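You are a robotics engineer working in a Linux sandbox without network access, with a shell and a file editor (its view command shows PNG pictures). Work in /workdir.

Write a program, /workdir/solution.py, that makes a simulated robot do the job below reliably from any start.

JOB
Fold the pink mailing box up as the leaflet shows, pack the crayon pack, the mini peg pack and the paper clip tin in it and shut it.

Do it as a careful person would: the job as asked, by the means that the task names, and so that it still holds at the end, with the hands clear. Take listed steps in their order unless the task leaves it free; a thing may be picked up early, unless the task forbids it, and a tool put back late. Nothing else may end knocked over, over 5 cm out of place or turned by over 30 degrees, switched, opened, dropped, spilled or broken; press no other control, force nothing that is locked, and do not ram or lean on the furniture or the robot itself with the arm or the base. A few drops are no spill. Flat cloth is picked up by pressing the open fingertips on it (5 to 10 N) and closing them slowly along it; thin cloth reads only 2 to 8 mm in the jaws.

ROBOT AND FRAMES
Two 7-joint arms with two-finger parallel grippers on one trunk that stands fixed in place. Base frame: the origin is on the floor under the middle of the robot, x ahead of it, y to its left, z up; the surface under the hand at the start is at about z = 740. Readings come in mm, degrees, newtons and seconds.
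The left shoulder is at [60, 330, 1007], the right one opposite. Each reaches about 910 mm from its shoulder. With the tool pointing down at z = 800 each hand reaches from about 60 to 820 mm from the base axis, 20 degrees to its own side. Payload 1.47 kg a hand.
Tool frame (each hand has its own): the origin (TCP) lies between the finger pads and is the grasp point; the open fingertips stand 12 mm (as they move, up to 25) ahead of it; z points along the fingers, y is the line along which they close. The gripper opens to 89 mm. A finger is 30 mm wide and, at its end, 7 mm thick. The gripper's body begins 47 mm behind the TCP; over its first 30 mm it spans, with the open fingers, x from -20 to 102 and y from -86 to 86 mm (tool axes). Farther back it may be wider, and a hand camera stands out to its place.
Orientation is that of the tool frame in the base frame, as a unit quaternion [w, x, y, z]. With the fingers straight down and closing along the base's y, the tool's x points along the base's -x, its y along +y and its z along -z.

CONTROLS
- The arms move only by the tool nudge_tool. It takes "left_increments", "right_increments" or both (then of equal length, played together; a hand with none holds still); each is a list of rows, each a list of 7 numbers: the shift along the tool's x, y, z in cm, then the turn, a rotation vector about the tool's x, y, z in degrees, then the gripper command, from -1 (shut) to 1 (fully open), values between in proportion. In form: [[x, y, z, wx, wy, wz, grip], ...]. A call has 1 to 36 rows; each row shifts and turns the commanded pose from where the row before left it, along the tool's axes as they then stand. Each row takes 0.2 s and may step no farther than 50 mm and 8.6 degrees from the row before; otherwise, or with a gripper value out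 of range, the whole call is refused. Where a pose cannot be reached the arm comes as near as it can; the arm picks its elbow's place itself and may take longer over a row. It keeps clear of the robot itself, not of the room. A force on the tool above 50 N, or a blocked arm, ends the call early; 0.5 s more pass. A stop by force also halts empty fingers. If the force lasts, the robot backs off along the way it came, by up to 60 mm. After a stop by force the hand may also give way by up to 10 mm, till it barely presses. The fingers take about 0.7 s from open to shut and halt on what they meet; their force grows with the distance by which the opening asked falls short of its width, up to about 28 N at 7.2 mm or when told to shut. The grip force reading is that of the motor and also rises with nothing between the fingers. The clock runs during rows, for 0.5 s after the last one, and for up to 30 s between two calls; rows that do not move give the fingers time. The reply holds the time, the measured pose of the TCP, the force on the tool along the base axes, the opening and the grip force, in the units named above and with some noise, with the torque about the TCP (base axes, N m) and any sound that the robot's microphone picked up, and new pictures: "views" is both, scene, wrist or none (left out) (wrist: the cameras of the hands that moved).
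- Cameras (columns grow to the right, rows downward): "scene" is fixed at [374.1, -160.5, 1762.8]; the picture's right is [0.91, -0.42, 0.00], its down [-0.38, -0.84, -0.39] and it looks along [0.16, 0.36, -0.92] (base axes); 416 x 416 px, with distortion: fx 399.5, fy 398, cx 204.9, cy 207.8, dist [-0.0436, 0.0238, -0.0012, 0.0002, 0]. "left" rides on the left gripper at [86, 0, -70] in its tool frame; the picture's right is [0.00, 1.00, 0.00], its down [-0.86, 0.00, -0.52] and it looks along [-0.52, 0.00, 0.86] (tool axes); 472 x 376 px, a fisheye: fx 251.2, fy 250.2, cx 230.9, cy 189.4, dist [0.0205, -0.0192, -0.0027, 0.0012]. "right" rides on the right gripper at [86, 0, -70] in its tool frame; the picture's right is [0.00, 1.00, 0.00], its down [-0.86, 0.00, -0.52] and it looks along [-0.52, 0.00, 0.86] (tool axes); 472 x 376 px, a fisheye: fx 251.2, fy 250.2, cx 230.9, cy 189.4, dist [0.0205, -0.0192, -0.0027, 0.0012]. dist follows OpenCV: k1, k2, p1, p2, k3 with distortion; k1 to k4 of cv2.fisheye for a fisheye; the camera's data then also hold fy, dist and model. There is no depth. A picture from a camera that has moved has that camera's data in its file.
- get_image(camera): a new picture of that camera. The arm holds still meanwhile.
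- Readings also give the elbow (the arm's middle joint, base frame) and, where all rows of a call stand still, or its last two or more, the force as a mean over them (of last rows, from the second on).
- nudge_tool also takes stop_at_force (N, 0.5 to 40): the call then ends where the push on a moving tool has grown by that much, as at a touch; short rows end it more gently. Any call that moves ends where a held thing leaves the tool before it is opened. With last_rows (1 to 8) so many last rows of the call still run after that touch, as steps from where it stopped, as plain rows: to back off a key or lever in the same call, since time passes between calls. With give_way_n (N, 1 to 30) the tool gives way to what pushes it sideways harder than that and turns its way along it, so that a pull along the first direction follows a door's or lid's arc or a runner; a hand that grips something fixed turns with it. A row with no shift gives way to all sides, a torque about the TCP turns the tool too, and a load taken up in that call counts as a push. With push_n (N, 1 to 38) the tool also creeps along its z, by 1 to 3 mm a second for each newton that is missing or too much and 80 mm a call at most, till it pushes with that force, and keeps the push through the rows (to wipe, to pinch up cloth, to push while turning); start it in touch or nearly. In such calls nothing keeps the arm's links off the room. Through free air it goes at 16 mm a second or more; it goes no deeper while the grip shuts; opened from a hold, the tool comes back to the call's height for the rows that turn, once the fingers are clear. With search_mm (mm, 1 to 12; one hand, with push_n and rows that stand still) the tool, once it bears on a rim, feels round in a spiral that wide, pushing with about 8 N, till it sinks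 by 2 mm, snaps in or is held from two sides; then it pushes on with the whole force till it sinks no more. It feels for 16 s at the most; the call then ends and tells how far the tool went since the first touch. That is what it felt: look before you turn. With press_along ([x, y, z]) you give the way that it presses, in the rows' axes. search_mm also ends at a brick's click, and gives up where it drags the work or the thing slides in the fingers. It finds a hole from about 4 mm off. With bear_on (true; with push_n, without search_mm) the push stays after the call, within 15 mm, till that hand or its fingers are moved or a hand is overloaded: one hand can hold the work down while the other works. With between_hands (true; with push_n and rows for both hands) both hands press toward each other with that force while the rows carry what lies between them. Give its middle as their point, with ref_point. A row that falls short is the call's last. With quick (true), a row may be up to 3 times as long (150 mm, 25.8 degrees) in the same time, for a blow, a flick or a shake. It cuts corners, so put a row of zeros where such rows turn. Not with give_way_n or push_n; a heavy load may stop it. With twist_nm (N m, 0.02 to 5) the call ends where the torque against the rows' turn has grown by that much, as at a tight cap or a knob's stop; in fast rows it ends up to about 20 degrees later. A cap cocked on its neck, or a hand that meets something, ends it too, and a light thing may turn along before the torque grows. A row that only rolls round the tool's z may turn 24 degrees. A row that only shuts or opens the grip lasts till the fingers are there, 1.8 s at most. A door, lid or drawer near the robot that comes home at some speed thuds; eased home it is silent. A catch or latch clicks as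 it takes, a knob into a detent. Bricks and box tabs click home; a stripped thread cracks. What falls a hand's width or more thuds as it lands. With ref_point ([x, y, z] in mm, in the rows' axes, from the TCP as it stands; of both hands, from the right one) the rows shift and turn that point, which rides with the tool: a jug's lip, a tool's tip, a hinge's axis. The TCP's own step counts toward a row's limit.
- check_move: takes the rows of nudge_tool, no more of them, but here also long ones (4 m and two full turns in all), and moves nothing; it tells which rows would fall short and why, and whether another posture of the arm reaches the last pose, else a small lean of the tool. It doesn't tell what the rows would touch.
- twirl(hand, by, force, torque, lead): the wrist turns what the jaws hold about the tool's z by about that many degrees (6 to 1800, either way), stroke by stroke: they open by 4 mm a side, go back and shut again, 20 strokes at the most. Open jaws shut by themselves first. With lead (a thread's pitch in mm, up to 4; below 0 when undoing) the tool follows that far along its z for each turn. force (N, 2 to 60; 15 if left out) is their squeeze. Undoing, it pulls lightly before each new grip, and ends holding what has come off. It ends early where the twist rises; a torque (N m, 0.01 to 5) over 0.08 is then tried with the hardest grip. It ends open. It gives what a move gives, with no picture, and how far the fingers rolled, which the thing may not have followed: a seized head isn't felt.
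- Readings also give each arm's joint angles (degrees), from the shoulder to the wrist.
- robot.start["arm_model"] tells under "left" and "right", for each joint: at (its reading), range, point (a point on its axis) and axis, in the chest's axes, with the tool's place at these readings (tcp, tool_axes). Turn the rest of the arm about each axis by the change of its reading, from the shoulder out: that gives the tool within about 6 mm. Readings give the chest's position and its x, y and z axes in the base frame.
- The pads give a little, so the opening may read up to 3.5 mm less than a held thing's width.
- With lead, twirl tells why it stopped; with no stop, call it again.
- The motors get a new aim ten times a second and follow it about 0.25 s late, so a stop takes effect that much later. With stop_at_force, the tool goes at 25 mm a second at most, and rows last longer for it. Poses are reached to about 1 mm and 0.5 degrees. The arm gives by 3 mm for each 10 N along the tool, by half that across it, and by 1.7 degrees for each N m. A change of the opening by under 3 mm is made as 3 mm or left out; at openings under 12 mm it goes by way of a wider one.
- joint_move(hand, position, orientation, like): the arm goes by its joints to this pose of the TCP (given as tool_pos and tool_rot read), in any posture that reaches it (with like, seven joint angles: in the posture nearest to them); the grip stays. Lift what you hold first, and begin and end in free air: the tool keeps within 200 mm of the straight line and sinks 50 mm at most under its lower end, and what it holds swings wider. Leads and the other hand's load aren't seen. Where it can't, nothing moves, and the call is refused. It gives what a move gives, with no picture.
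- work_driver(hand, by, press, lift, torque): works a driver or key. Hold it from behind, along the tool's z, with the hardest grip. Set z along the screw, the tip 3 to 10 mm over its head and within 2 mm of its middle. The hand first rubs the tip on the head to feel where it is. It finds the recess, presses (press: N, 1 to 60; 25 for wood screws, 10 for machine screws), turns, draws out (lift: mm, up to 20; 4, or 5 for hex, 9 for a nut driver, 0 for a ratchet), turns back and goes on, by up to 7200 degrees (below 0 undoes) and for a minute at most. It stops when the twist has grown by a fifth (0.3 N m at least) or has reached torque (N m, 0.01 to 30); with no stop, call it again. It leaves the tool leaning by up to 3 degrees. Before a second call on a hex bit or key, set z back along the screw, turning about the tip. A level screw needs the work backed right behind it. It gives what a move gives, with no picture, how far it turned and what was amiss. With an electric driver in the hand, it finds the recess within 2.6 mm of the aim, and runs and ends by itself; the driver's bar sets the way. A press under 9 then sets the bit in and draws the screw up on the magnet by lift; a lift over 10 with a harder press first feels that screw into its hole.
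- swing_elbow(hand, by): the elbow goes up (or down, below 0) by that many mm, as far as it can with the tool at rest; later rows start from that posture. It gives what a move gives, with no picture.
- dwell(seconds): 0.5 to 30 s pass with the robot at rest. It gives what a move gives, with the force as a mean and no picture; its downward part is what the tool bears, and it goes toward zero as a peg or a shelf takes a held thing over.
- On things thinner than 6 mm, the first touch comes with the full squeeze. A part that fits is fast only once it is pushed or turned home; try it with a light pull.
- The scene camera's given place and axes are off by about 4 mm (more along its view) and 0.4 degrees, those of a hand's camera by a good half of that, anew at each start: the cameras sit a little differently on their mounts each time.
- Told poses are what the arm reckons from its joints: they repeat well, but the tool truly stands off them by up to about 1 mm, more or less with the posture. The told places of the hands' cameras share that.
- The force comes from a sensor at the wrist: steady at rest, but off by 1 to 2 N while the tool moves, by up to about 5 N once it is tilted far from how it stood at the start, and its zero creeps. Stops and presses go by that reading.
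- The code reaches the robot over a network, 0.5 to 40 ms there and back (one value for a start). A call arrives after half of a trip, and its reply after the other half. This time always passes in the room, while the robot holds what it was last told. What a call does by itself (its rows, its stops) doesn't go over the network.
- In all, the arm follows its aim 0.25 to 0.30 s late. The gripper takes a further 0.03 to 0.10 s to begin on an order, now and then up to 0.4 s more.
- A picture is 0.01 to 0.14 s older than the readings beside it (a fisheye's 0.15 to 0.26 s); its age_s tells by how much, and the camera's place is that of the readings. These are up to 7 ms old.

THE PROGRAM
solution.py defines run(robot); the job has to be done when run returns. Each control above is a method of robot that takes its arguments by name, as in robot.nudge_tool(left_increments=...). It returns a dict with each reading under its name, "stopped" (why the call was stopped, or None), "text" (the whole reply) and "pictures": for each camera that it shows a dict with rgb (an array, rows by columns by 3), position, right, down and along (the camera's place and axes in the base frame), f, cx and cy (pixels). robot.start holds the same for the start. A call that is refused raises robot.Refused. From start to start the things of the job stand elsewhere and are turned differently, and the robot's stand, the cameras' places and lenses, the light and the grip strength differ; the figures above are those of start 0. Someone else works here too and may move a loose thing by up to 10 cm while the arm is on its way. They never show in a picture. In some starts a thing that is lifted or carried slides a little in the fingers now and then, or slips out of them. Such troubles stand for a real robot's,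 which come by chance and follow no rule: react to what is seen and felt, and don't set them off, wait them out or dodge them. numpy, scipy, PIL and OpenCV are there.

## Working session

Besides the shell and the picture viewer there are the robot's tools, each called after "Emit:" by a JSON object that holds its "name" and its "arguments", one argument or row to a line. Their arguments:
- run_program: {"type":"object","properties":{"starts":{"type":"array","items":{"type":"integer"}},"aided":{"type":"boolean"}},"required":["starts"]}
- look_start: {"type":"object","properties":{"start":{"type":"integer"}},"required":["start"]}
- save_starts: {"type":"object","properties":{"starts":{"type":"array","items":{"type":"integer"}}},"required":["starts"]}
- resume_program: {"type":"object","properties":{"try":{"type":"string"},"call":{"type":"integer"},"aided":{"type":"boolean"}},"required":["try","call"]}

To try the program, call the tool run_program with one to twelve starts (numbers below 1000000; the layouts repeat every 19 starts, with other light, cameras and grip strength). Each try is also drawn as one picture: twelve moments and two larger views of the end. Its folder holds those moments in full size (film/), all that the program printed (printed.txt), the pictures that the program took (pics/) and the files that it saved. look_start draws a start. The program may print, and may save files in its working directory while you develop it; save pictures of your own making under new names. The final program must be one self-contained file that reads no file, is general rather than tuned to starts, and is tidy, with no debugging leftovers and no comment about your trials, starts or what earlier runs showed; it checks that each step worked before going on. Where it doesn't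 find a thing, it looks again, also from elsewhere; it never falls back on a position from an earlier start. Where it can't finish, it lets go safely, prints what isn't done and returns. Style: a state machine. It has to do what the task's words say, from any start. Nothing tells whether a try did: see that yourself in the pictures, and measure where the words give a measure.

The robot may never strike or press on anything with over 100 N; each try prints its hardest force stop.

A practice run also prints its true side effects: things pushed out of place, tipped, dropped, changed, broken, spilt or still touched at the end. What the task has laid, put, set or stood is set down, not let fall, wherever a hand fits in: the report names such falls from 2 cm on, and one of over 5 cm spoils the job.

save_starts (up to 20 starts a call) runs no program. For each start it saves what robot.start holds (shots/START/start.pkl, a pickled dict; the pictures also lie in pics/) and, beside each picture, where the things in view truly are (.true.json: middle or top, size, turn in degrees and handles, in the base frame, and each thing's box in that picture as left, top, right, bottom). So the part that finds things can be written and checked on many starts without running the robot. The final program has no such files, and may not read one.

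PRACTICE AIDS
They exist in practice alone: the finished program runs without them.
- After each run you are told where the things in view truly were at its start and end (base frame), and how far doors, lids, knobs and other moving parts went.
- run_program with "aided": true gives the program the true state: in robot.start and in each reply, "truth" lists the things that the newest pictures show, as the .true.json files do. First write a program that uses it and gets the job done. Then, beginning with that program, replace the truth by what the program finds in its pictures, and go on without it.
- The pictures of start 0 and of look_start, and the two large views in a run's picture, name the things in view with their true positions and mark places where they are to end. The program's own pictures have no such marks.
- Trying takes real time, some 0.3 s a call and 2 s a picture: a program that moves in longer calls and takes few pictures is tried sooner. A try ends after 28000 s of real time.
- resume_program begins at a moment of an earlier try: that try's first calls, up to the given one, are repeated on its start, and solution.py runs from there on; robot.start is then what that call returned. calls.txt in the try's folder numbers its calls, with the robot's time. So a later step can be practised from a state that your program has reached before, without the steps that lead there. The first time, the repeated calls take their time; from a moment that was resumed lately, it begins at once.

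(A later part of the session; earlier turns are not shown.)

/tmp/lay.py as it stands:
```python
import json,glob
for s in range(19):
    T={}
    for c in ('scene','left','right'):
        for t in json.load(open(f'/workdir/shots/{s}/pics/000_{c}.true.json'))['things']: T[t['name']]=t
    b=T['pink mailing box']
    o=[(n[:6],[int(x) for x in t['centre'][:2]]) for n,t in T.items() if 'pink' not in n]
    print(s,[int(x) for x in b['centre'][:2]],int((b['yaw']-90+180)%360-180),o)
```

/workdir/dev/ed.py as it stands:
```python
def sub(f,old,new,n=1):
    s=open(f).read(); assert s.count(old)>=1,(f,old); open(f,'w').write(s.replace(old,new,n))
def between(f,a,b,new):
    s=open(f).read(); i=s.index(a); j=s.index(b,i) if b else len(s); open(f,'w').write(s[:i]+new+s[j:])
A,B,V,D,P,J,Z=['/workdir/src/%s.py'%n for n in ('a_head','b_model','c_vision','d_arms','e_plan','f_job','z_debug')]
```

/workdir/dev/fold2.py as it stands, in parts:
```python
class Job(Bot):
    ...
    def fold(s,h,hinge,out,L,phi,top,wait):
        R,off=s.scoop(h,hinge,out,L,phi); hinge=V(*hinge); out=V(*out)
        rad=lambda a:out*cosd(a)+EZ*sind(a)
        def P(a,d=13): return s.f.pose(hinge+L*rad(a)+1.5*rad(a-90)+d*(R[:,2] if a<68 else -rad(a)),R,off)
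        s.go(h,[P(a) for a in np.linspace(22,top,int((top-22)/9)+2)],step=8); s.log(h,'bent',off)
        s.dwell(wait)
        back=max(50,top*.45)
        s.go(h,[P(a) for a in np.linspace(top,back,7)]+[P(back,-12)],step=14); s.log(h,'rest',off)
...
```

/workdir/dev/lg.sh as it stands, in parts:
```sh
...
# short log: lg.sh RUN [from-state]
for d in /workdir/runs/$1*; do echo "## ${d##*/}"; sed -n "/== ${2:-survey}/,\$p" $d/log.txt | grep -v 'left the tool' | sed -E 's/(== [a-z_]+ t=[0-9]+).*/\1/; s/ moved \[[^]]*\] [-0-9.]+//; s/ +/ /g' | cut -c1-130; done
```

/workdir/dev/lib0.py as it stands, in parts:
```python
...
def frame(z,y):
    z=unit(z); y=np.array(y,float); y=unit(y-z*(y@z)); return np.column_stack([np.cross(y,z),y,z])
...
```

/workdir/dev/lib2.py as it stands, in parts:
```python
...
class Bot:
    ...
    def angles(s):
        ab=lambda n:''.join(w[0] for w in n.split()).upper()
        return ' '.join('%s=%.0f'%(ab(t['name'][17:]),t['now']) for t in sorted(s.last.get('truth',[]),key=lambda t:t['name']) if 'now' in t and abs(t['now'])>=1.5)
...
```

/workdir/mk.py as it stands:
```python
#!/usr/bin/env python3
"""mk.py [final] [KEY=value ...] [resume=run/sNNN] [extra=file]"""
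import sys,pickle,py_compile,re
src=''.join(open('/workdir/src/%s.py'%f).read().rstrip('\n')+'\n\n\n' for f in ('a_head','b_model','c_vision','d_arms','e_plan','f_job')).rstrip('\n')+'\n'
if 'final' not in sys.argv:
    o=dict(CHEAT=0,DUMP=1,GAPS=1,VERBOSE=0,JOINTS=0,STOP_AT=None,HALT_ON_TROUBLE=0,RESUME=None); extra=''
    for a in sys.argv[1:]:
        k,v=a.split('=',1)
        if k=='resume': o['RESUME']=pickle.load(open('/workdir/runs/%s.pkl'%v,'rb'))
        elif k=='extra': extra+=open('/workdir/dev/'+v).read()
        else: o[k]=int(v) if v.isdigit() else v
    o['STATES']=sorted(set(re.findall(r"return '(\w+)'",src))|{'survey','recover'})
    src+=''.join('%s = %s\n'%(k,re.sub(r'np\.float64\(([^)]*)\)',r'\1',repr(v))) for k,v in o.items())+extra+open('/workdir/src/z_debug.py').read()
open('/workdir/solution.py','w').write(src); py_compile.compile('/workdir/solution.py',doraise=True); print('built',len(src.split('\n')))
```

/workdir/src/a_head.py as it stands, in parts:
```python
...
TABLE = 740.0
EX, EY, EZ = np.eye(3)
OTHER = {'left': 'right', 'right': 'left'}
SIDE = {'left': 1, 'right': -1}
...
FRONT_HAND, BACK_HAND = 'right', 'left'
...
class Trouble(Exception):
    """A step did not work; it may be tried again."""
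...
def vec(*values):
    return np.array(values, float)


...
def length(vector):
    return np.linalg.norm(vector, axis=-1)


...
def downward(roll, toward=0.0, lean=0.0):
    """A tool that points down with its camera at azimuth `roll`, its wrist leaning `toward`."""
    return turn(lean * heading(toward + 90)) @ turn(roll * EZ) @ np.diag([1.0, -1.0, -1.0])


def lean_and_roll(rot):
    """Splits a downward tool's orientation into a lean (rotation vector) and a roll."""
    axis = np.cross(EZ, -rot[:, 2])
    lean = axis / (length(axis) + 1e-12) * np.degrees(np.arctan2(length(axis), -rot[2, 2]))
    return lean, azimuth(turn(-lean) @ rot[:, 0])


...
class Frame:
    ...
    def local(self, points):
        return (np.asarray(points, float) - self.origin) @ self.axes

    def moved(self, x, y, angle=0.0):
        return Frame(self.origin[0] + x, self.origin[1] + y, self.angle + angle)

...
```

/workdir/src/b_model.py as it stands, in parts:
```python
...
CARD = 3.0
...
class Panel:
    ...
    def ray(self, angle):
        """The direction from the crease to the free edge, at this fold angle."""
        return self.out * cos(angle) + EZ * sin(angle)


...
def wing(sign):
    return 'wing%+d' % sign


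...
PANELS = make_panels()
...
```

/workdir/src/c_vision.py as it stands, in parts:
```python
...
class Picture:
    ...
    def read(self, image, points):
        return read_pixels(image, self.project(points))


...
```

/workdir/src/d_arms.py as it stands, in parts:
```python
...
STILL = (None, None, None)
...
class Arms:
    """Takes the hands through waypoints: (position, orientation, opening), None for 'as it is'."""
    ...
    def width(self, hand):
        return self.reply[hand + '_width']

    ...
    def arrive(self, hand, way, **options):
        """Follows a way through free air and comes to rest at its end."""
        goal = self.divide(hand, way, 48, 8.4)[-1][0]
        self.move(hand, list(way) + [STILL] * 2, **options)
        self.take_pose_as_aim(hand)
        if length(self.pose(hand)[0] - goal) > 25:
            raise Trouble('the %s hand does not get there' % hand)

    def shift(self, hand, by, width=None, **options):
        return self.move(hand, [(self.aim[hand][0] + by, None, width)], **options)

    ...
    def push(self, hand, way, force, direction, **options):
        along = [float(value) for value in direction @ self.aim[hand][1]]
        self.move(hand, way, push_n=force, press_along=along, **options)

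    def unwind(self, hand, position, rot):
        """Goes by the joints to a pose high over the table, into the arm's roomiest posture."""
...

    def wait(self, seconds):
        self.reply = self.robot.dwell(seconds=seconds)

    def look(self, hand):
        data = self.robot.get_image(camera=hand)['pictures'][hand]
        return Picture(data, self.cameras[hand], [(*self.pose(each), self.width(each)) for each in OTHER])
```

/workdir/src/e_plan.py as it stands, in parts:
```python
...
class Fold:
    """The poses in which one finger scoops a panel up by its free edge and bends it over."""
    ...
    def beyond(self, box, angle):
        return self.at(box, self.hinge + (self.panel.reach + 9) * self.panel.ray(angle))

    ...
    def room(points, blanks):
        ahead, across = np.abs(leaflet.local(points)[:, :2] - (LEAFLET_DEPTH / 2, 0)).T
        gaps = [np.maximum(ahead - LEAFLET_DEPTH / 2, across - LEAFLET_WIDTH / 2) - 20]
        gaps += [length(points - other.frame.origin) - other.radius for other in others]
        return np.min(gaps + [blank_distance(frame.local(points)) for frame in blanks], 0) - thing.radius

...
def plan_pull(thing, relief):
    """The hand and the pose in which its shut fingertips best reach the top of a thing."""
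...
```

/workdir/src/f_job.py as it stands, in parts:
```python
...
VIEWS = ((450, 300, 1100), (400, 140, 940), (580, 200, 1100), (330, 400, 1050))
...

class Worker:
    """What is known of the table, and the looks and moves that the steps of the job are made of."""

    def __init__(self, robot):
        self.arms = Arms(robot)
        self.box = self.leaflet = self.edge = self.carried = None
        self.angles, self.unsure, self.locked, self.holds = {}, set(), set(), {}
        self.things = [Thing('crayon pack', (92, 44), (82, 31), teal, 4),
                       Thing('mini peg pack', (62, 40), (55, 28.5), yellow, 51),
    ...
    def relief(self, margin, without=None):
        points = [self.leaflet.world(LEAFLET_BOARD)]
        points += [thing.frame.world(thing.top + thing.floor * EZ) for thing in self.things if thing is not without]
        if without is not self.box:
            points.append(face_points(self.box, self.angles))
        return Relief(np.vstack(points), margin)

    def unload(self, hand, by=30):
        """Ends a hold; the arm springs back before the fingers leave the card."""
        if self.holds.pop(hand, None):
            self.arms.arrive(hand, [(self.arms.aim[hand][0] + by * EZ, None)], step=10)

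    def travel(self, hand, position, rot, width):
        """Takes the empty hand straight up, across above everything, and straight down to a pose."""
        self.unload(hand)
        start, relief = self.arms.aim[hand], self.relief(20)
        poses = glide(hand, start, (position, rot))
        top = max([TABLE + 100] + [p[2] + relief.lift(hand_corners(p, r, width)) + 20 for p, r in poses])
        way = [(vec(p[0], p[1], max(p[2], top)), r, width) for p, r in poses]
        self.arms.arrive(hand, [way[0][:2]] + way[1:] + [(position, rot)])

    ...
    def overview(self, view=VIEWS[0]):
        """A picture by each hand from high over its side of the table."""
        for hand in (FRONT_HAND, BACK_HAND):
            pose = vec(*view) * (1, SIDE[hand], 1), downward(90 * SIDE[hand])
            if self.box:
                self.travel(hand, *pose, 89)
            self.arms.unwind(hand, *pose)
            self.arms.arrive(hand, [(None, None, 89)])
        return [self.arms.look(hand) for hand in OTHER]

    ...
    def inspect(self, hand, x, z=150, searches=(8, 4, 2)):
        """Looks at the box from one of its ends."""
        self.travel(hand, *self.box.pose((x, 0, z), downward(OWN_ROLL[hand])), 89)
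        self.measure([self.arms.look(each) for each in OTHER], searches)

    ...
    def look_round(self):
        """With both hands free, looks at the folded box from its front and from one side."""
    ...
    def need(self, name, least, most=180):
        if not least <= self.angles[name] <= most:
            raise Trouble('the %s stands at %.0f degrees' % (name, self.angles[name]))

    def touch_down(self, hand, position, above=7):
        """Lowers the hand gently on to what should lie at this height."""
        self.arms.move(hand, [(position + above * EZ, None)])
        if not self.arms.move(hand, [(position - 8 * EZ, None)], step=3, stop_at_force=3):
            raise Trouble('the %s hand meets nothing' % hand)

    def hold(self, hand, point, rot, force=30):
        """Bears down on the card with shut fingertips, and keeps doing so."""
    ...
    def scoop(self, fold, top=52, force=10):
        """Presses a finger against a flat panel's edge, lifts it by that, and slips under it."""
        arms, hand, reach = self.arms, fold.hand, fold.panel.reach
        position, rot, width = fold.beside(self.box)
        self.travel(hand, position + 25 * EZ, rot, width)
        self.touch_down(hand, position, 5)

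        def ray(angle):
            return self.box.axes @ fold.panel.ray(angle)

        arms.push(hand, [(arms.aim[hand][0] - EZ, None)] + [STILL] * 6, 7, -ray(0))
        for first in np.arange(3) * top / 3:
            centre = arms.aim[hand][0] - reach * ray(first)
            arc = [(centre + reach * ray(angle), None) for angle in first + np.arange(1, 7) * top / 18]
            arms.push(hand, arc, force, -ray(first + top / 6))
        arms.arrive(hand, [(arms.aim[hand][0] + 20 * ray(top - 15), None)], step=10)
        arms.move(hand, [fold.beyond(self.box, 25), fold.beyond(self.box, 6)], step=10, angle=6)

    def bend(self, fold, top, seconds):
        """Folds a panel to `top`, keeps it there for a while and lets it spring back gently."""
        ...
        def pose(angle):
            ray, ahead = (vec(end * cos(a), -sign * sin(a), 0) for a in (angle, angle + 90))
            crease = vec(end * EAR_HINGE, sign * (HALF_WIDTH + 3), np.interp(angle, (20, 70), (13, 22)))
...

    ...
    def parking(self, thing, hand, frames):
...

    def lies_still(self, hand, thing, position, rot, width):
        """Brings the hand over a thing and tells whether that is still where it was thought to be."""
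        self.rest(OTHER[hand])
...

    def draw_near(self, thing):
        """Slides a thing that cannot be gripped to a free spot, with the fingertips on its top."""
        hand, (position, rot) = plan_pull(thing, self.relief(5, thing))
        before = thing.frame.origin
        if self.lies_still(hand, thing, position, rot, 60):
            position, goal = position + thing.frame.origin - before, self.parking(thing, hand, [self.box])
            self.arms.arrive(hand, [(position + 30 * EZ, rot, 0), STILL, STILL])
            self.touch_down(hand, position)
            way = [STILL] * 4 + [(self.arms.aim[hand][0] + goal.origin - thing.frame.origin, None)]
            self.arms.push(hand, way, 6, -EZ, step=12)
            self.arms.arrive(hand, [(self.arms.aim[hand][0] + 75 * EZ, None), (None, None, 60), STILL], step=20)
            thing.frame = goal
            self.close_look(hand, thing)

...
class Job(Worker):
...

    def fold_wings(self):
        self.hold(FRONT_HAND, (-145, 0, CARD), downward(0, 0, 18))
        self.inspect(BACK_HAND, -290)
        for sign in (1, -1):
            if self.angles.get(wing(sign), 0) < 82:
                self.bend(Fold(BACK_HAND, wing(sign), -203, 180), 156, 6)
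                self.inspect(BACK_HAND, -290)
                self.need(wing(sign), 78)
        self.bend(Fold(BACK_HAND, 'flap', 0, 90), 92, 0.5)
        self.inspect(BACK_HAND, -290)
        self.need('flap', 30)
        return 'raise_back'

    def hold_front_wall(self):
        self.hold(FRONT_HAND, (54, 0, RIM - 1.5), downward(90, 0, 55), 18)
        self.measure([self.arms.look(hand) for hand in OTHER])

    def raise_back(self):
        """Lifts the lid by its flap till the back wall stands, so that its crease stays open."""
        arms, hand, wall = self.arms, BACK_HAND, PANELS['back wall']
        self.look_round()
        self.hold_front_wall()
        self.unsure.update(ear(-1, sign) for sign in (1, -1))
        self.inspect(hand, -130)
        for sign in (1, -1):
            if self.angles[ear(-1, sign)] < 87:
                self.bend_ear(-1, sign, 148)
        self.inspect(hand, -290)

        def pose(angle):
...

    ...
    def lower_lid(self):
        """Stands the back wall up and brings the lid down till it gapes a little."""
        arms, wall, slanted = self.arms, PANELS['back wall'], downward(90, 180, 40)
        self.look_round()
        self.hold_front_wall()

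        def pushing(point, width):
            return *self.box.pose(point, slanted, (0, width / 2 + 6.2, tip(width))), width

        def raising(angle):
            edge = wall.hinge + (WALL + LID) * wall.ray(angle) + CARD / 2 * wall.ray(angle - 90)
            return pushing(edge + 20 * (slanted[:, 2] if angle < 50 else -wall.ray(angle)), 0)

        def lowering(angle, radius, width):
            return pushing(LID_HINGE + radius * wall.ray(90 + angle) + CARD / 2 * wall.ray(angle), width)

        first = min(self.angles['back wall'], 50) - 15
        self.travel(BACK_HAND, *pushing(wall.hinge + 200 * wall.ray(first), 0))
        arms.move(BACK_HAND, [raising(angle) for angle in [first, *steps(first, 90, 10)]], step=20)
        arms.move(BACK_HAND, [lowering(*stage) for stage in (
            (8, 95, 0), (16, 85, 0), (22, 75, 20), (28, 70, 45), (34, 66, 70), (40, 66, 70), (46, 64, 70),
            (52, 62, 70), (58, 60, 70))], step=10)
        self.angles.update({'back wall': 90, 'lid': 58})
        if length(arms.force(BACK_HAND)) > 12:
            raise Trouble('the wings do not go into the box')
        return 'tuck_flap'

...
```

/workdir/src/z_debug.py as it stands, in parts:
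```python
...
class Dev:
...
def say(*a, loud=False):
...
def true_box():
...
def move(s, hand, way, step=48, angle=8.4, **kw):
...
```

```bash
cd /workdir && sed -E 's/(== [a-z_]+ t=[0-9]+).*/\1/; s/ +/ /g' runs/058_start17/log.txt | grep -v ' m[0-9]' | cut -c1-150
```

```text
0 J l [ 3 -16 1 112 0 84 94] tcp [ 449 300 1100] elbow [ 26 331 1303]
0 J r [ 2 -16 1 112 0 84 94] tcp [ 450 -300 1100] elbow [ 26 -330 1303]
86 == fold_sides t=191
87 J l [ 19 17 18 131 23 23 104] tcp [436 2 796] elbow [ 181 269 1271]
91 J r [ 8 -1 13 132 0 49 112] tcp [ 458 -168 890] elbow [ 100 -311 1300]
94 J r [ 15 39 12 90 -5 56 119] tcp [590 -70 792] elbow [ 275 -259 1199]
102 J r [ 15 58 11 59 -1 83 115] tcp [605 -71 776] elbow [ 323 -245 1116]
103 J r [ 15 38 13 91 1 70 117] tcp [517 -69 797] elbow [ 270 -261 1205]
105 J r [ 15 46 11 71 0 82 116] tcp [574 -70 827] elbow [ 297 -253 1170]
106 J r [ 9 -1 12 131 0 49 112] tcp [ 462 -168 890] elbow [ 103 -311 1301]
117 J r [ 3 -6 41 155 -40 18 175] tcp [342 -68 815] elbow [ 64 -295 1303]
118 J r [-77 -13 118 149 -17 8 151] tcp [410 -70 796] elbow [ 84 -228 1286]
120 J r [-20 -16 69 156 -7 15 149] tcp [352 -68 826] elbow [ 16 -261 1293]
121 J r [-16 -2 37 132 1 49 111] tcp [ 460 -172 889] elbow [ 99 -307 1301]
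123 == fold_front_ears t=257
124 J r [-21 -19 17 136 6 62 62] tcp [ 430 -339 960] elbow [ 19 -297 1300]
130 J r [-15 -1 36 131 1 49 112] tcp [ 463 -173 890] elbow [ 100 -309 1301]
133 J r [-13 45 31 92 -1 59 105] tcp [ 588 -147 774] elbow [ 299 -357 1180]
136 J r [-17 36 34 107 2 53 103] tcp [ 535 -149 782] elbow [ 267 -365 1218]
137 J r [-16 -1 36 131 1 49 112] tcp [ 463 -173 889] elbow [ 102 -308 1301]
140 J r [ 27 2 17 152 130 -1 6] tcp [ 339 -139 775] elbow [ 107 -288 1297]
141 J r [ 25 10 21 146 84 -5 53] tcp [403 -85 783] elbow [ 142 -269 1287]
143 J r [ 20 4 19 151 99 0 32] tcp [ 394 -144 782] elbow [ 123 -288 1294]
144 J r [ -5 -1 26 131 0 49 113] tcp [ 464 -173 889] elbow [ 103 -311 1301]
146 == fold_back_ears t=306
148 J l [ 0 -18 -2 136 -1 62 69] tcp [431 339 961] elbow [ 19 333 1301]
149 J r [ -3 15 30 134 24 24 94] tcp [466 -85 796] elbow [ 185 -311 1276]
153 J l [ 13 7 17 122 -2 51 120] tcp [472 86 890] elbow [ 141 294 1291]
156 J l [ 7 49 17 79 9 64 103] tcp [596 54 775] elbow [ 309 280 1161]
159 J l [ 5 38 19 97 11 56 102] tcp [542 59 781] elbow [ 279 291 1204]
160 J l [ 14 7 16 122 -2 50 120] tcp [471 88 889] elbow [ 140 293 1292]
163 J l [ 51 9 3 144 120 -4 20] tcp [345 64 775] elbow [ 120 249 1287]
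164 J l [ 56 14 -3 142 56 -1 84] tcp [397 0 784] elbow [ 132 227 1277]
166 J l [ 39 10 8 146 78 -1 56] tcp [400 64 783] elbow [ 135 256 1285]
167 J l [ 39 6 -9 122 1 50 117] tcp [472 88 890] elbow [ 132 282 1292]
169 END raise_front t=357 S+=69 S-=69 FE+=86 FE-=87 BE+=90 BE-=92
```

```bash
cd /workdir && python3 - <<'EOF'
exec(open('dev/ed.py').read())
sub(D,"""    def wait(self, seconds):""","""    def wound_up(self, hand):
        \"\"\"Whether the arm has slipped into a posture that leaves its joints little room.\"\"\"
        joints = self.reply[hand + '_joint angles']
        return joints[5] < -15 or abs(joints[4]) > 150 or max(abs(joints[0]), abs(joints[2])) > 130

    def wait(self, seconds):""")
sub(J,"""        self.unload(hand)
        start, relief""","""        self.unload(hand)
        if self.arms.wound_up(hand):
            self.arms.shift(hand, max(TABLE + 300 - self.arms.aim[hand][0][2], 0) * EZ)
            self.arms.unwind(hand, *view_pose(hand, VIEWS[0]))
        start, relief""")
sub(J,"""            pose = vec(*view) * (1, SIDE[hand], 1), downward(90 * SIDE[hand])
""","""            pose = view_pose(hand, view)
""")
sub(J,"""class Worker:""","""def view_pose(hand, view):
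    return vec(*view) * (1, SIDE[hand], 1), downward(90 * SIDE[hand])


class Worker:""")
sub(J,"""        arms.push(hand, [(arms.aim[hand][0] - EZ, None)] + [STILL] * 6, 7, -ray(0))
""","""        holder = arms.pose(OTHER[hand])[0]
        arms.push(hand, [(arms.aim[hand][0] - EZ, None)] + [STILL] * 6, 7, -ray(0))
""")
sub(J,"""        arms.move(hand, [fold.beyond(self.box, 25)""","""        self.box = self.box.moved(*(arms.pose(OTHER[hand])[0] - holder)[:2])
        arms.move(hand, [fold.beyond(self.box, 25)""")
sub(J,'''"""Presses a finger against a flat panel's edge, lifts it by that, and slips under it."""''','''"""Presses a finger against a flat panel's edge, lifts it by that, and slips under it.

        The push may shift the card a little, and the hand that holds it goes along.
        """''')
EOF
cat dev/lay.py | head -30; ./mk.py resume=053_start2/s299 STOP_AT=lower_lid HALT_ON_TROUBLE=1 VERBOSE=1
```

```text
exec(open('vt.py').read())
def layout(k):
    T={}
    for c in ('scene','left','right'):
        for t in json.load(open(f'/workdir/shots/{k}/pics/000_{c}.true.json'))['things']: T[t['name'].replace('pink mailing box ','')]=t
    return T
if __name__=='__main__':
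  for k in range(19):
    T=layout(k); b=T['pink mailing box']; s='%2d box %4d %4d %4d'%(k,*b['centre'][:2],wrap(b['yaw']-90))
    for n in ('crayon pack','mini peg pack','paper clip tin'):
        if n not in T: s+=' | ?'; continue
        c=vec(*T[n]['centre']); c[2]=768; r,h=max((reach_left(h,c,downward(0)),h) for h in OTHER)
        s+=' | %4d %4d %4d %s%4d'%(c[0],c[1],wrap(T[n]['yaw']-azimuth(c-vec(60,330*SIDE[h],0)),180),h[0],r)
    print(s,[n for n in T if 'leaf' in n])
built 1769
```

Emit:
{"name": "resume_program", "arguments": {
  "try": "053_start2",
  "call": 299,
  "aided": true
}}

```text
start 2: the program ran to its end; ended at 706 s after 43 calls; force stops 0; side effects: none; picture: runs/059_start2/film.png
truly, at the start (base frame, mm): pink mailing box middle [573.0, 132.0, 741.0], turned 7.0 degrees; crayon pack middle [728.0, -230.0, 748.0], turned -30.0 degrees; pink mailing box inside top [573.0, 134.0, 743.0], turned 7.0 degrees; mini peg pack middle [802.0, 112.0, 748.0], turned 176.0 degrees; paper clip tin middle [769.0, -43.0, 748.0], turned 158.0 degrees; pink mailing box left back ear middle [449.0, 210.0, 741.0], turned to 0.0 degrees (shut 90.0, open 0.0); pink mailing box left side middle [461.0, 118.0, 741.0], turned to -0.0 degrees (shut 90.0, open 0.0); pink mailing box left front ear middle [472.0, 26.0, 741.0], turned to -0.0 degrees (shut 90.0, open 0.0); pink mailing box left lid wing middle [449.0, 303.0, 741.0], turned to 0.0 degrees (shut 90.0, open 0.0); pink mailing box back wall middle [561.0, 225.0, 741.0], turned to -0.0 degrees (shut 90.0, open 0.0); pink mailing box inner wall middle [592.0, -19.0, 741.0], turned to -0.0 degrees (shut 90.0, open 0.0); pink mailing box wall top middle [588.0, 10.0, 741.0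], turned to -0.0 degrees (shut 90.0, open 0.0); pink mailing box front wall middle [584.0, 40.0, 741.0], turned to -0.0 degrees (shut 90.0, open 0.0); pink mailing box lid middle [550.0, 312.0, 741.0], turned to -0.0 degrees (shut 90.0, open 0.0); pink mailing box right back ear middle [674.0, 238.0, 741.0], turned to 0.0 degrees (shut 90.0, open 0.0); pink mailing box right side middle [685.0, 146.0, 741.0], turned to -0.0 degrees (shut 90.0, open 0.0)
truly, at the end (base frame, mm): pink mailing box middle [472.0, -42.0, 741.0], turned -2.0 degrees; crayon pack middle [476.0, -37.0, 751.0], turned -91.0 degrees; pink mailing box inside top [472.0, -40.0, 743.0], turned -2.0 degrees; mini peg pack middle [737.0, 129.0, 748.0], turned 175.0 degrees; paper clip tin middle [769.0, -43.0, 748.0], turned 158.0 degrees; pink mailing box right lid wing middle [558.0, 107.0, 825.0], turned to 91.3 degrees (shut 90.0, open 0.0); pink mailing box lid flap middle [479.0, 173.0, 864.0], turned to 43.7 degrees (shut 90.0, open 0.0); pink mailing box right back ear middle [530.0, 20.0, 768.0], turned to 89.9 degrees (shut 90.0, open 0.0); pink mailing box lid middle [477.0, 119.0, 807.0], turned to 0.2 degrees (shut 90.0, open 0.0); pink mailing box right side middle [558.0, -45.0, 768.0], turned to 90.8 degrees (shut 90.0, open 0.0); pink mailing box back wall middle [474.0, 47.0, 757.0], turned to 34.9 degrees (shut 90.0, open 0.0); box leaflet middle [958.0, 76.0, 873.0], turned -89.0 degrees; pink mailing box wall top middle [469.0, -105.0, 795.0], turned to 78.7 degrees (shut 90.0, open 0.0); pink mailing box front wall middle [469.0, -108.0, 768.0], turned to 89.6 degrees (shut 90.0, open 0.0); pink mailing box left lid wing middle [392.0, 113.0, 825.0], turned to 83.3 degrees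 (shut 90.0, open 0.0); pink mailing box inner wall middle [470.0, -101.0, 770.0], turned to 100.4 degrees (shut 90.0, open 0.0)
truly, parts that move: pink mailing box left back ear turns from 90 (shut) to 0 (open) degrees: 0 at the start, 0 to 156 on the way, 90.7 at the end; pink mailing box left side turns from 90 (shut) to 0 (open) degrees: -0 at the start, -0 to 129.6 on the way, 88.7 at the end; pink mailing box left front ear turns from 90 (shut) to 0 (open) degrees: -0 at the start, -0 to 146.8 on the way, 89.6 at the end; pink mailing box left lid wing turns from 90 (shut) to 0 (open) degrees: 0 at the start, 0 to 142.2 on the way, 83.3 at the end; pink mailing box back wall turns from 90 (shut) to 0 (open) degrees: -0 at the start, -1.4 to 35.2 on the way, 34.9 at the end; pink mailing box inner wall turns from 90 (shut) to 0 (open) degrees: -0 at the start, -0 to 140.3 on the way, 100.4 at the end; pink mailing box wall top turns from 90 (shut) to 0 (open) degrees: -0 at the start, -0.8 to 80.4 on the way, 78.7 at the end; pink mailing box front wall turns from 90 (shut) to 0 (open) degrees: -0 at the start, -0.1 to 90.6 on the way, 89.6 at the end
342 END pack t=706 S+=91 S-=89 FE+=90 FE-=90 BE+=90 BE-=91 W+=91 W-=83 F=44 BW=35 FW=90 WT=79 IW=100
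```

```bash
cd /workdir && sed -E 's/S\+=.*//; s/ +/ /g' runs/059_start2/log.txt | cut -c1-150 | head -24; python3 dev/lay.py
```

```text
299 == pack t=634 
300 r [298.5 -28.6 219.5] off 1 F [ 0.5 -0.6 0.1] w 88.7 
301 l [-171. 308.7 118.8] off 0 F [ 0.3 -0.1 1.1] w 60.1 
302 look mini p miss 13 score 0.43 err [0. 1.5] 0 in box [-169. 324.1 8. ] tilt 0
303 l [-172.4 315.2 119.2] off 1 F [ 0.5 -0.3 0.7] w 60.1 
304 look mini p miss 0 score 0.43 err [0. 1.5] 0 in box [-169. 324.1 8. ] tilt 0
305 l [-172.4 316. 74.3] off 0 F [0. 0. 0.8] w 0.0 
306 l [-172.1 315.8 50.6] off 1 F [ 0.2 -0.2 0.9] w 0.0 
307 l [-171.4 316.5 43.5] off 8 F [ 0.3 -0.1 1.2] w 0.0 
308 l [-193.1 212.9 33.9] off 10 F [0. 0. 1.] w 0.0 
309 l [-194. 212.8 108.8] off 1 F [0.1 0.1 1.1] w 60.5 
310 look mini p miss 90 score 0.47 err [-1. 0.] -1 in box [-173.4 309.9 8. ] tilt 0
311 l [-175.7 300.7 118. ] off 1 F [0.1 0. 0.9] w 60.5 
312 look mini p miss 1 score 0.42 err [0. 1.] -1 in box [-173.4 309.9 8. ] tilt 0
313 l [-175.7 301.9 74.7] off 1 F [ 0.1 -0.1 1. ] w 0.0 
314 l [-176.8 300.9 50.6] off 1 F [0.4 0.4 0.5] w 0.0 
315 l [-176. 302. 43.3] off 7 F [-0.1 -0.2 1.4] w 0.0 
316 l [-195.3 213.4 35.6] off 8 F [ 0.3 -0.1 1. ] w 0.0 
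317 l [-195.1 212.9 110.4] off 1 F [0.1 0.1 1.2] w 60.5 
318 look mini p miss 76 score 0.46 err [0. 0.] 0 in box [-176.7 295.7 8. ] tilt 0
319 l [-178.6 287.8 118.8] off 0 F [0.2 0. 1.2] w 60.1 
320 look mini p miss 2 score 0.42 err [0. 0.] -2 in box [-176.7 295.7 8. ] tilt 0
321 l [-179. 287.9 74.5] off 1 F [ 0. -0.2 0.9] w 0.0 
322 l [-179.3 287.7 50.8] off 1 F [ 0.4 -0.3 0.9] w 0.0 Traceback (most recent call last):
  File "/workdir/dev/lay.py", line 1, in <module>
    exec(open('vt.py').read())
         ~~~~^^^^^^^^^
FileNotFoundError: [Errno 2] No such file or directory: 'vt.py'
```

```bash
cd /workdir && cat > dev/x6.py <<'EOF'
def draw_near(self, thing):
    hand, (position, rot) = plan_pull(thing, self.relief(5, thing))
    say('lean', lean_and_roll(rot))
    before = thing.frame.origin
    if self.lies_still(hand, thing, position, rot, 60):
        position, goal = position + thing.frame.origin - before, self.parking(thing, hand, [self.box])
        self.arms.arrive(hand, [(position + 30 * EZ, rot, 0), STILL, STILL])
        self.touch_down(hand, position)
        d = (goal.origin - thing.frame.origin); d /= length(d)
        for force in (6, 6, 6, 12, 12, 12, 3, 3):
            self.arms.push(hand, [STILL] * 4 + [(self.arms.aim[hand][0] + 6 * d, None)], force, -EZ, step=3, bear_on=True)
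            say('F', force, self.arms.pose(hand)[0], self.arms.force(hand), Dev.truth[thing.name]['centre'], Dev.truth[thing.name]['tilt'], self.arms.width(hand))
        self.arms.look('left')
        raise Halt
Worker.draw_near = draw_near
EOF
./mk.py resume=053_start2/s299 STOP_AT=lower_lid HALT_ON_TROUBLE=1 extra=x6.py; sed -i "s#open('vt.py')#open('/workdir/dev/vt.py')#" dev/lay.py
```

```text
built 1784
```

Emit:
{"name": "resume_program", "arguments": {
  "try": "053_start2",
  "call": 299,
  "aided": true
}}

```text
start 2: the program ran to its end; ended at 662 s after 17 calls; force stops 0; side effects: parcel pegs is still touched; picture: runs/060_start2/film.png
truly, at the start (base frame, mm): pink mailing box middle [573.0, 132.0, 741.0], turned 7.0 degrees; crayon pack middle [728.0, -230.0, 748.0], turned -30.0 degrees; pink mailing box inside top [573.0, 134.0, 743.0], turned 7.0 degrees; mini peg pack middle [802.0, 112.0, 748.0], turned 176.0 degrees; paper clip tin middle [769.0, -43.0, 748.0], turned 158.0 degrees; pink mailing box left back ear middle [449.0, 210.0, 741.0], turned to 0.0 degrees (shut 90.0, open 0.0); pink mailing box left side middle [461.0, 118.0, 741.0], turned to -0.0 degrees (shut 90.0, open 0.0); pink mailing box left front ear middle [472.0, 26.0, 741.0], turned to -0.0 degrees (shut 90.0, open 0.0); pink mailing box left lid wing middle [449.0, 303.0, 741.0], turned to 0.0 degrees (shut 90.0, open 0.0); pink mailing box back wall middle [561.0, 225.0, 741.0], turned to -0.0 degrees (shut 90.0, open 0.0); pink mailing box inner wall middle [592.0, -19.0, 741.0], turned to -0.0 degrees (shut 90.0, open 0.0); pink mailing box wall top middle [588.0, 10.0, 741.0], turned to -0.0 degrees (shut 90.0, open 0.0); pink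 mailing box front wall middle [584.0, 40.0, 741.0], turned to -0.0 degrees (shut 90.0, open 0.0); pink mailing box lid middle [550.0, 312.0, 741.0], turned to -0.0 degrees (shut 90.0, open 0.0); pink mailing box right back ear middle [674.0, 238.0, 741.0], turned to 0.0 degrees (shut 90.0, open 0.0); pink mailing box right side middle [685.0, 146.0, 741.0], turned to -0.0 degrees (shut 90.0, open 0.0)
truly, at the end (base frame, mm): pink mailing box middle [472.0, -42.0, 741.0], turned -2.0 degrees; crayon pack middle [476.0, -37.0, 751.0], turned -91.0 degrees; pink mailing box inside top [472.0, -40.0, 743.0], turned -2.0 degrees; mini peg pack middle [759.0, 124.0, 748.0], turned 176.0 degrees; paper clip tin middle [769.0, -43.0, 748.0], turned 158.0 degrees; pink mailing box right lid wing middle [558.0, 107.0, 825.0], turned to 91.3 degrees (shut 90.0, open 0.0); box leaflet middle [958.0, 76.0, 873.0], turned -89.0 degrees; pink mailing box right back ear middle [530.0, 20.0, 768.0], turned to 89.9 degrees (shut 90.0, open 0.0); pink mailing box right side middle [558.0, -45.0, 768.0], turned to 90.8 degrees (shut 90.0, open 0.0); pink mailing box lid middle [477.0, 119.0, 807.0], turned to 0.2 degrees (shut 90.0, open 0.0); pink mailing box lid flap middle [479.0, 173.0, 864.0], turned to 43.7 degrees (shut 90.0, open 0.0); pink mailing box back wall middle [474.0, 47.0, 757.0], turned to 34.9 degrees (shut 90.0, open 0.0); pink mailing box wall top middle [469.0, -105.0, 795.0], turned to 78.7 degrees (shut 90.0, open 0.0); pink mailing box front wall middle [469.0, -108.0, 768.0], turned to 89.6 degrees (shut 90.0, open 0.0); pink mailing box inner wall middle [470.0, -101.0, 770.0], turned to 100.4 degrees (shut 90.0, open 0.0); pink mailing box left back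 ear middle [416.0, 23.0, 769.0], turned to 90.7 degrees (shut 90.0, open 0.0)
truly, parts that move: pink mailing box left back ear turns from 90 (shut) to 0 (open) degrees: 0 at the start, 0 to 90.7 on the way, 90.7 at the end; pink mailing box left side turns from 90 (shut) to 0 (open) degrees: -0 at the start, -0 to 88.7 on the way, 88.7 at the end; pink mailing box left front ear turns from 90 (shut) to 0 (open) degrees: -0 at the start, -0 to -0 on the way, -0 at the end; pink mailing box left lid wing turns from 90 (shut) to 0 (open) degrees: 0 at the start, 0 to 83.3 on the way, 83.3 at the end; pink mailing box back wall turns from 90 (shut) to 0 (open) degrees: -0 at the start, -0 to 34.9 on the way, 34.9 at the end; pink mailing box inner wall turns from 90 (shut) to 0 (open) degrees: -0 at the start, -0 to 100.4 on the way, 100.4 at the end; pink mailing box wall top turns from 90 (shut) to 0 (open) degrees: -0 at the start, -0 to 78.7 on the way, 78.7 at the end; pink mailing box front wall turns from 90 (shut) to 0 (open) degrees: -0 at the start, -0 to 89.6 on the way, 89.6 at the end
316 END pack t=662 S+=91 S-=89 FE+=90 FE-=90 BE+=90 BE-=91 W+=91 W-=83 F=44 BW=35 FW=90 WT=79 IW=100
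```

```bash
cd /workdir && sed -E 's/S\+=.*//; s/ +/ /g' runs/060_start2/log.txt | cut -c1-150 | head -24; python3 dev/lay.py
```

```text
299 == pack t=634 
299 lean (array([ -5.7, -19.2, 0. ]), -16.484453189535646)
302 look mini p miss 13 score 0.43 err [0. 1.5] 0 in box [-169. 324.1 8. ] tilt 0
302 lean (array([ -5.6, -19.2, 0. ]), -16.266134874100626)
304 look mini p miss 0 score 0.43 err [0. 1.5] 0 in box [-169. 324.1 8. ] tilt 0
308 F 6 [790.8 117.2 783.3] [ 1.6 -0.4 5.6] [799.0, 113.0, 748.0] 0 0.0
309 F 6 [785. 119.2 783.7] [ 1.6 -0.6 5.9] [794.0, 115.0, 748.0] 0 0.0
310 F 6 [778.7 120.5 783.5] [ 2.2 -0.7 6.2] [788.0, 116.0, 748.0] 0 0.0
311 F 12 [775.3 121.2 783.6] [ 3.5 -1.1 9.1] [785.0, 117.0, 748.0] 0 0.0
312 F 12 [770.8 122.2 783.5] [ 4.4 -1.3 11.9] [781.0, 118.0, 748.0] 0 0.0
313 F 12 [765. 123.7 783.6] [ 4.5 -1.2 12.2] [775.0, 119.0, 748.0] 0 0.0
314 F 3 [754.3 126.3 783.6] [ 1.2 -0.5 3.8] [764.0, 122.0, 748.0] 0 0.0
315 F 3 [748.4 128.1 783.7] [0.5 0.3 3.6] [759.0, 124.0, 748.0] 0 0.0
316 END pack t=662 
 0 box  472  255  -27 |  613  -31   15 r  96 |  613  440  -49 l 161 |  534 -144   66 r 215 []
 1 box  503   45   -6 |  651 -227  -78 r 125 |  633  335  -12 l 151 |  834 -315  -80 r -49 ['box leaflet']
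 2 box  573  132  -83 |  728 -230  -38 r  49 |  802  112   12 l -48 |  769  -43  -44 r -39 []
 3 box  575 -143    2 |  505 -380   19 r 277 |  512   80   16 l 208 |  637 -360   64 r 147 []
 4 box  529  113  -32 |  619 -254  -51 r 160 |  781  269  -23 l   1 |  505 -256   23 r 273 []
 5 box  603   44  -15 |  783 -307  -26 r   1 |  622  288    0 l 161 |  566 -181   69 r 197 []
 6 box  471  188   47 |  665 -104  -10 r  79 |  512  443   49 l 259 |  594 -291   57 r 189 []
 7 box  611   41   11 |  851 -145   52 r -87 |  691  369   49 l  92 |  720 -217   65 r  55 []
 8 box  583  -61   24 |  815 -297  -38 r -30 |  651  208  -63 l 121 |  710 -253  -67 r  70 []
 9 box  535  209   -7 |  569 -238  -40 r 207 |  721  411  -23 l  59 |  684  -57   46 r  43 []
10 box  453  -26  122 |  502 -369    6 r 281 |  571  352  -87 l 213 |  641 -339   34 r 143 []
11 box  465  -10   -2 |  601 -243  -20 r 176 |  699  345  -29 l  85 |  719 -213  -75 r  55 []
12 box  487   77  -67 |  574 -441  -37 r 199 |  645  289   39 l 138 |  749 -334   41 r  35 []
13 box  467   -1   17 |  670 -227   67 r 106 |  730  276  -76 l  52 |  743  -54  -29 r -11 []
14 box  634   71   12 |  671 -168   23 r  92 |  587  368   23 l 196 |  610 -335  -64 r 174 []
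15 box  594   40   -6 |  647 -191  -84 r 121 |  557  456   -7 l 212 |  742 -158  -24 r  21 []
16 box  497   69  -53 |  590 -201   77 r 179 |  682  274   67 l 100 |  675 -126  -56 r  76 []
17 box  595    8  -86 |  551 -288  -52 r 232 |  603  374    2 l 180 |  866 -221   40 r -88 []
18 box  606   52  -78 |  566 -215  -68 r 206 |  466  426    4 l 307 |  442 -239   14 r 332 []
```

```bash
cd /workdir && python3 - <<'EOF'
exec(open('dev/ed.py').read())
sub(J,"self.arms.push(hand, way, 6, -EZ, step=12)","self.arms.push(hand, way, 8, -EZ, step=4)")
between(J,"    def fold_wings(self):","    def hold_front_wall",'''    def fold_wings(self):
        """Folds the lid's wings a little past upright, so that they clear the sides, and its flap."""
        self.hold(FRONT_HAND, (-145, 0, CARD), downward(0, 0, 18))
        self.inspect(BACK_HAND, -250, 110)
        for sign, top in product((1, -1), (161, 168)):
            if self.angles.get(wing(sign), 0) < 90:
                self.bend(Fold(BACK_HAND, wing(sign), -203, 180), top, 6)
                self.inspect(BACK_HAND, -250, 110)
        if self.angles.get('flap', 0) < 35:
            self.bend(Fold(BACK_HAND, 'flap', 0, 90), 92, 0.5)
        self.look_round()
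        self.need('flap', 30)
        for sign in (1, -1):
            self.need(wing(sign), 87)
        return 'raise_back'

''')
sub(J,"""        arms, hand, wall = self.arms, BACK_HAND, PANELS['back wall']
        self.look_round()
""","""        arms, hand, wall = self.arms, BACK_HAND, PANELS['back wall']
""")
between(J,"        arms.move(BACK_HAND, [lowering(*stage) for stage in (","        return 'tuck_flap'",'''        stages = (8, 95, 0), (16, 85, 0), (22, 75, 20), (28, 70, 45), (33, 66, 70)
        arms.move(BACK_HAND, [lowering(*stage) for stage in stages] + [STILL] * 2, step=10)
        way = [lowering(angle, radius, 70) for angle, radius in ((40, 66), (46, 64), (52, 62), (58, 60))]
        if arms.move(BACK_HAND, way, step=4, stop_at_force=7):
            raise Trouble('the wings do not go into the box')
        self.angles.update({'back wall': 90, 'lid': 58})
''')
EOF
./mk.py resume=053_start2/s299 HALT_ON_TROUBLE=1
```

```text
built 1771
```

Emit:
{"name": "resume_program", "arguments": {
  "try": "060_start2",
  "call": 299,
  "aided": true
}}

```text
start 2: the program ran to its end; ended at 739 s after 52 calls; force stops 0; side effects: none; picture: runs/061_start2/film.png
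truly, at the start (base frame, mm): pink mailing box middle [573.0, 132.0, 741.0], turned 7.0 degrees; crayon pack middle [728.0, -230.0, 748.0], turned -30.0 degrees; pink mailing box inside top [573.0, 134.0, 743.0], turned 7.0 degrees; mini peg pack middle [802.0, 112.0, 748.0], turned 176.0 degrees; paper clip tin middle [769.0, -43.0, 748.0], turned 158.0 degrees; pink mailing box left back ear middle [449.0, 210.0, 741.0], turned to 0.0 degrees (shut 90.0, open 0.0); pink mailing box left side middle [461.0, 118.0, 741.0], turned to -0.0 degrees (shut 90.0, open 0.0); pink mailing box left front ear middle [472.0, 26.0, 741.0], turned to -0.0 degrees (shut 90.0, open 0.0); pink mailing box left lid wing middle [449.0, 303.0, 741.0], turned to 0.0 degrees (shut 90.0, open 0.0); pink mailing box back wall middle [561.0, 225.0, 741.0], turned to -0.0 degrees (shut 90.0, open 0.0); pink mailing box inner wall middle [592.0, -19.0, 741.0], turned to -0.0 degrees (shut 90.0, open 0.0); pink mailing box wall top middle [588.0, 10.0, 741.0], turned to -0.0 degrees (shut 90.0, open 0.0); pink mailing box front wall middle [584.0, 40.0, 741.0], turned to -0.0 degrees (shut 90.0, open 0.0); pink mailing box lid middle [550.0, 312.0, 741.0], turned to -0.0 degrees (shut 90.0, open 0.0); pink mailing box right back ear middle [674.0, 238.0, 741.0], turned to 0.0 degrees (shut 90.0, open 0.0); pink mailing box right side middle [685.0, 146.0, 741.0], turned to -0.0 degrees (shut 90.0, open 0.0)
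truly, at the end (base frame, mm): pink mailing box middle [307.0, 3.0, 741.0], turned -19.0 degrees; crayon pack middle [314.0, 6.0, 751.0], turned -107.0 degrees; pink mailing box inside top [307.0, 5.0, 743.0], turned -19.0 degrees; mini peg pack middle [353.0, -15.0, 751.0], turned -110.0 degrees; paper clip tin middle [411.0, -41.0, 748.0], turned 150.0 degrees; pink mailing box right side middle [388.0, -25.0, 768.0], turned to 91.3 degrees (shut 90.0, open 0.0); pink mailing box right back ear middle [381.0, 45.0, 767.0], turned to 89.9 degrees (shut 90.0, open 0.0); pink mailing box wall top middle [286.0, -57.0, 795.0], turned to 78.6 degrees (shut 90.0, open 0.0); pink mailing box inner wall middle [288.0, -53.0, 770.0], turned to 100.4 degrees (shut 90.0, open 0.0); pink mailing box front wall middle [285.0, -60.0, 768.0], turned to 89.6 degrees (shut 90.0, open 0.0); pink mailing box right lid wing middle [434.0, 122.0, 823.0], turned to 91.2 degrees (shut 90.0, open 0.0); pink mailing box lid flap middle [377.0, 209.0, 861.0], turned to 43.6 degrees (shut 90.0, open 0.0); pink mailing box back wall middle [336.0, 87.0, 756.0], turned to 34.0 degrees (shut 90.0, open 0.0); pink mailing box left back ear middle [273.0, 81.0, 769.0], turned to 90.7 degrees (shut 90.0, open 0.0); pink mailing box lid middle [359.0, 156.0, 805.0], turned to -0.1 degrees (shut 90.0, open 0.0); pink mailing box left side middle [224.0, 31.0, 768.0], turned to 88.7 degrees (shut 90.0, open 0.0)
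truly, parts that move: pink mailing box left back ear turns from 90 (shut) to 0 (open) degrees: 0 at the start, 0 to 90.7 on the way, 90.7 at the end; pink mailing box left side turns from 90 (shut) to 0 (open) degrees: -0 at the start, -0 to 88.7 on the way, 88.7 at the end; pink mailing box left front ear turns from 90 (shut) to 0 (open) degrees: -0 at the start, -0 to -0 on the way, -0 at the end; pink mailing box left lid wing turns from 90 (shut) to 0 (open) degrees: 0 at the start, 0 to 83.3 on the way, 83.3 at the end; pink mailing box back wall turns from 90 (shut) to 0 (open) degrees: -0 at the start, -0 to 34.9 on the way, 34 at the end; pink mailing box inner wall turns from 90 (shut) to 0 (open) degrees: -0 at the start, -0 to 100.4 on the way, 100.4 at the end; pink mailing box wall top turns from 90 (shut) to 0 (open) degrees: -0 at the start, -0 to 78.7 on the way, 78.6 at the end; pink mailing box front wall turns from 90 (shut) to 0 (open) degrees: -0 at the start, -0 to 89.6 on the way, 89.6 at the end
351 END pack t=739 S+=91 S-=89 FE+=90 FE-=90 BE+=90 BE-=91 W+=91 W-=83 F=44 BW=34 FW=90 WT=79 IW=100
```

```bash
cd /workdir && sed -E 's/S\+=.*//; s/ +/ /g' runs/061_start2/log.txt | cut -c1-150 | head -34
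```

```text
299 == pack t=634 
302 look mini p miss 13 score 0.42 err [0. 1.5] 0 in box [-169. 324.1 8. ] tilt 0
304 look mini p miss 0 score 0.43 err [0. 1.5] 0 in box [-169. 324.1 8. ] tilt 0
310 look mini p miss 49 score 0.45 err [0. 0.] 0 in box [-182.6 269.4 8. ] tilt 0
312 look mini p miss 2 score 0.42 err [2. 0.] 0 in box [-182.6 269.4 8. ] tilt 0
318 look mini p miss 12 score 0.41 err [0. 0.] 0 in box [-190.1 233.1 8. ] tilt 0
320 look mini p miss 1 score 0.44 err [ 0. -1.] 0 in box [-190.1 233.1 8. ] tilt 0
325 look mini p miss 5 score 0.32 err [2. 5.] 0 in box [-2. 51. 78.] tilt 0
330 look mini p miss 7 score 0.42 err [ 0. -0.] 0 in box [ 2. 49.2 11. ] tilt 0
330 == pack t=697 
333 look paper miss 6 score 0.29 err [ 0. -1.] 0 in box [-12.7 297.8 8. ] tilt 0
339 look paper miss 4 score 0.37 err [0. 0.] 0 in box [ 25. 212.3 8. ] tilt 0
341 look paper miss 1 score 0.39 err [ 0. -1.] 0 in box [ 25. 212.3 8. ] tilt 0
346 look paper miss 12 score 0.26 err [10.1 0.2] 0 in box [ -3.9 -45.2 65. ] tilt 0
351 look paper miss 12 score 0.45 err [ 2.1 -0.8] 0 in box [ 0.8 -60. 8. ] tilt 0
351 TROUBLE pack the paper clip tin does not lie well in the box
351 END pack t=739 
```

View /workdir/runs/061_start2/film.png

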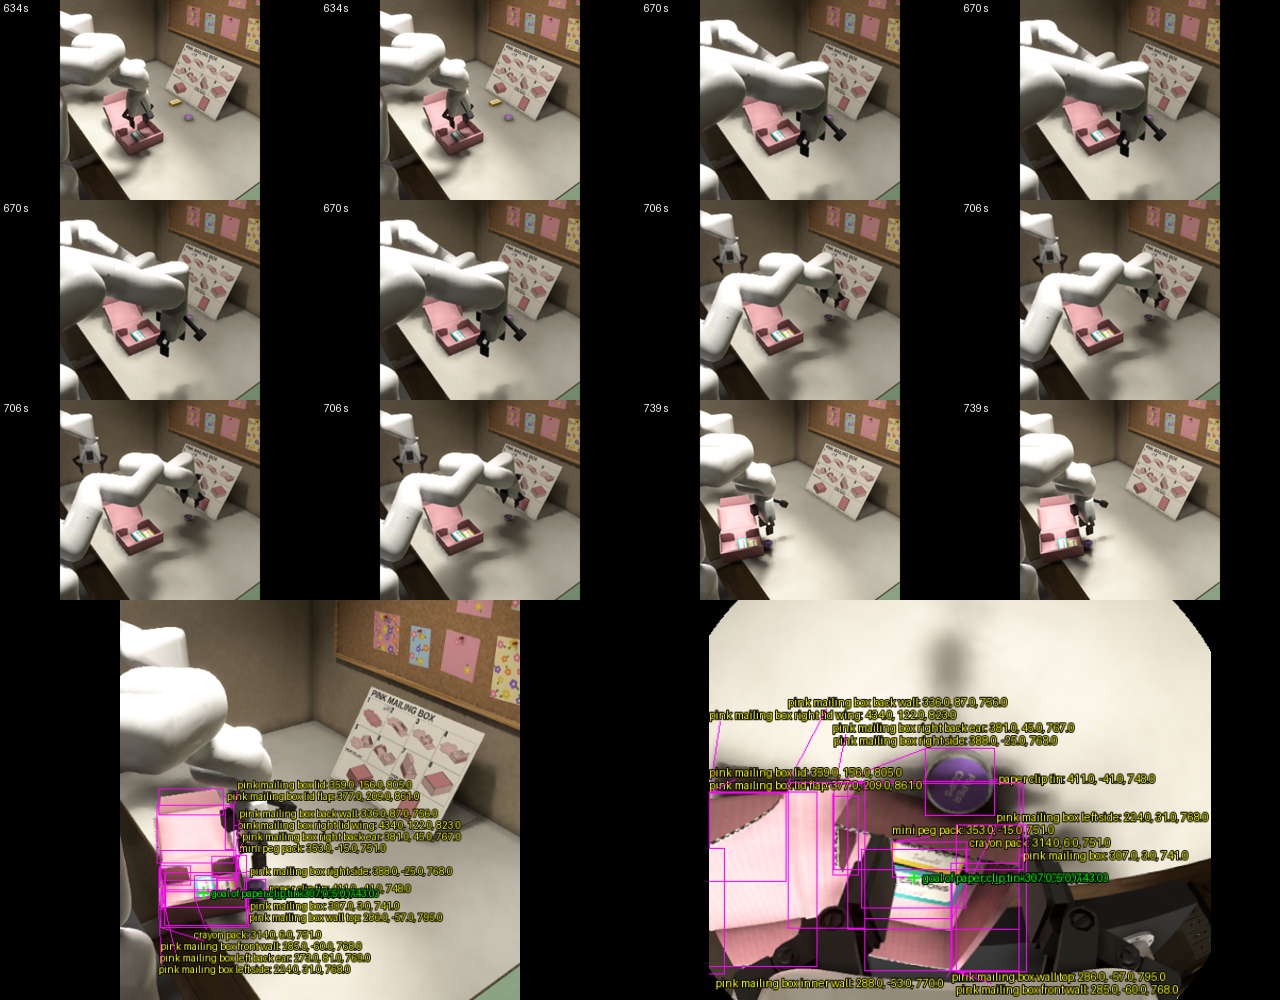

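```bash
cd /workdir && cat > dev/x7.py <<'EOF'
_mv0 = Arms.move
def _split(s, hand, way, step=48, angle=8.4, **kw):
    if kw.get('carrying') and len(way) > 5:
        for i in range(0, len(way), 3):
            _mv0(s, hand, way[i:i + 3], step, angle, **kw); b = Dev.job.box; t = Dev.truth[Dev.job.carried.thing.name]
            say('      ', hand[0], b.local(s.pose(hand)[0]), 'F', s.force(hand) @ b.axes, s.width(hand), b.local(vec(*t['centre'])), t['tilt'], 'box', b.local(true_box()[0].origin)[:2])
        return False
    return _mv0(s, hand, way, step, angle, **kw)
Arms.move = _split
EOF
./mk.py resume=061_start2/s330 HALT_ON_TROUBLE=1 VERBOSE=1 STOP_AT=lower_lid
```

```text
built 1771
```

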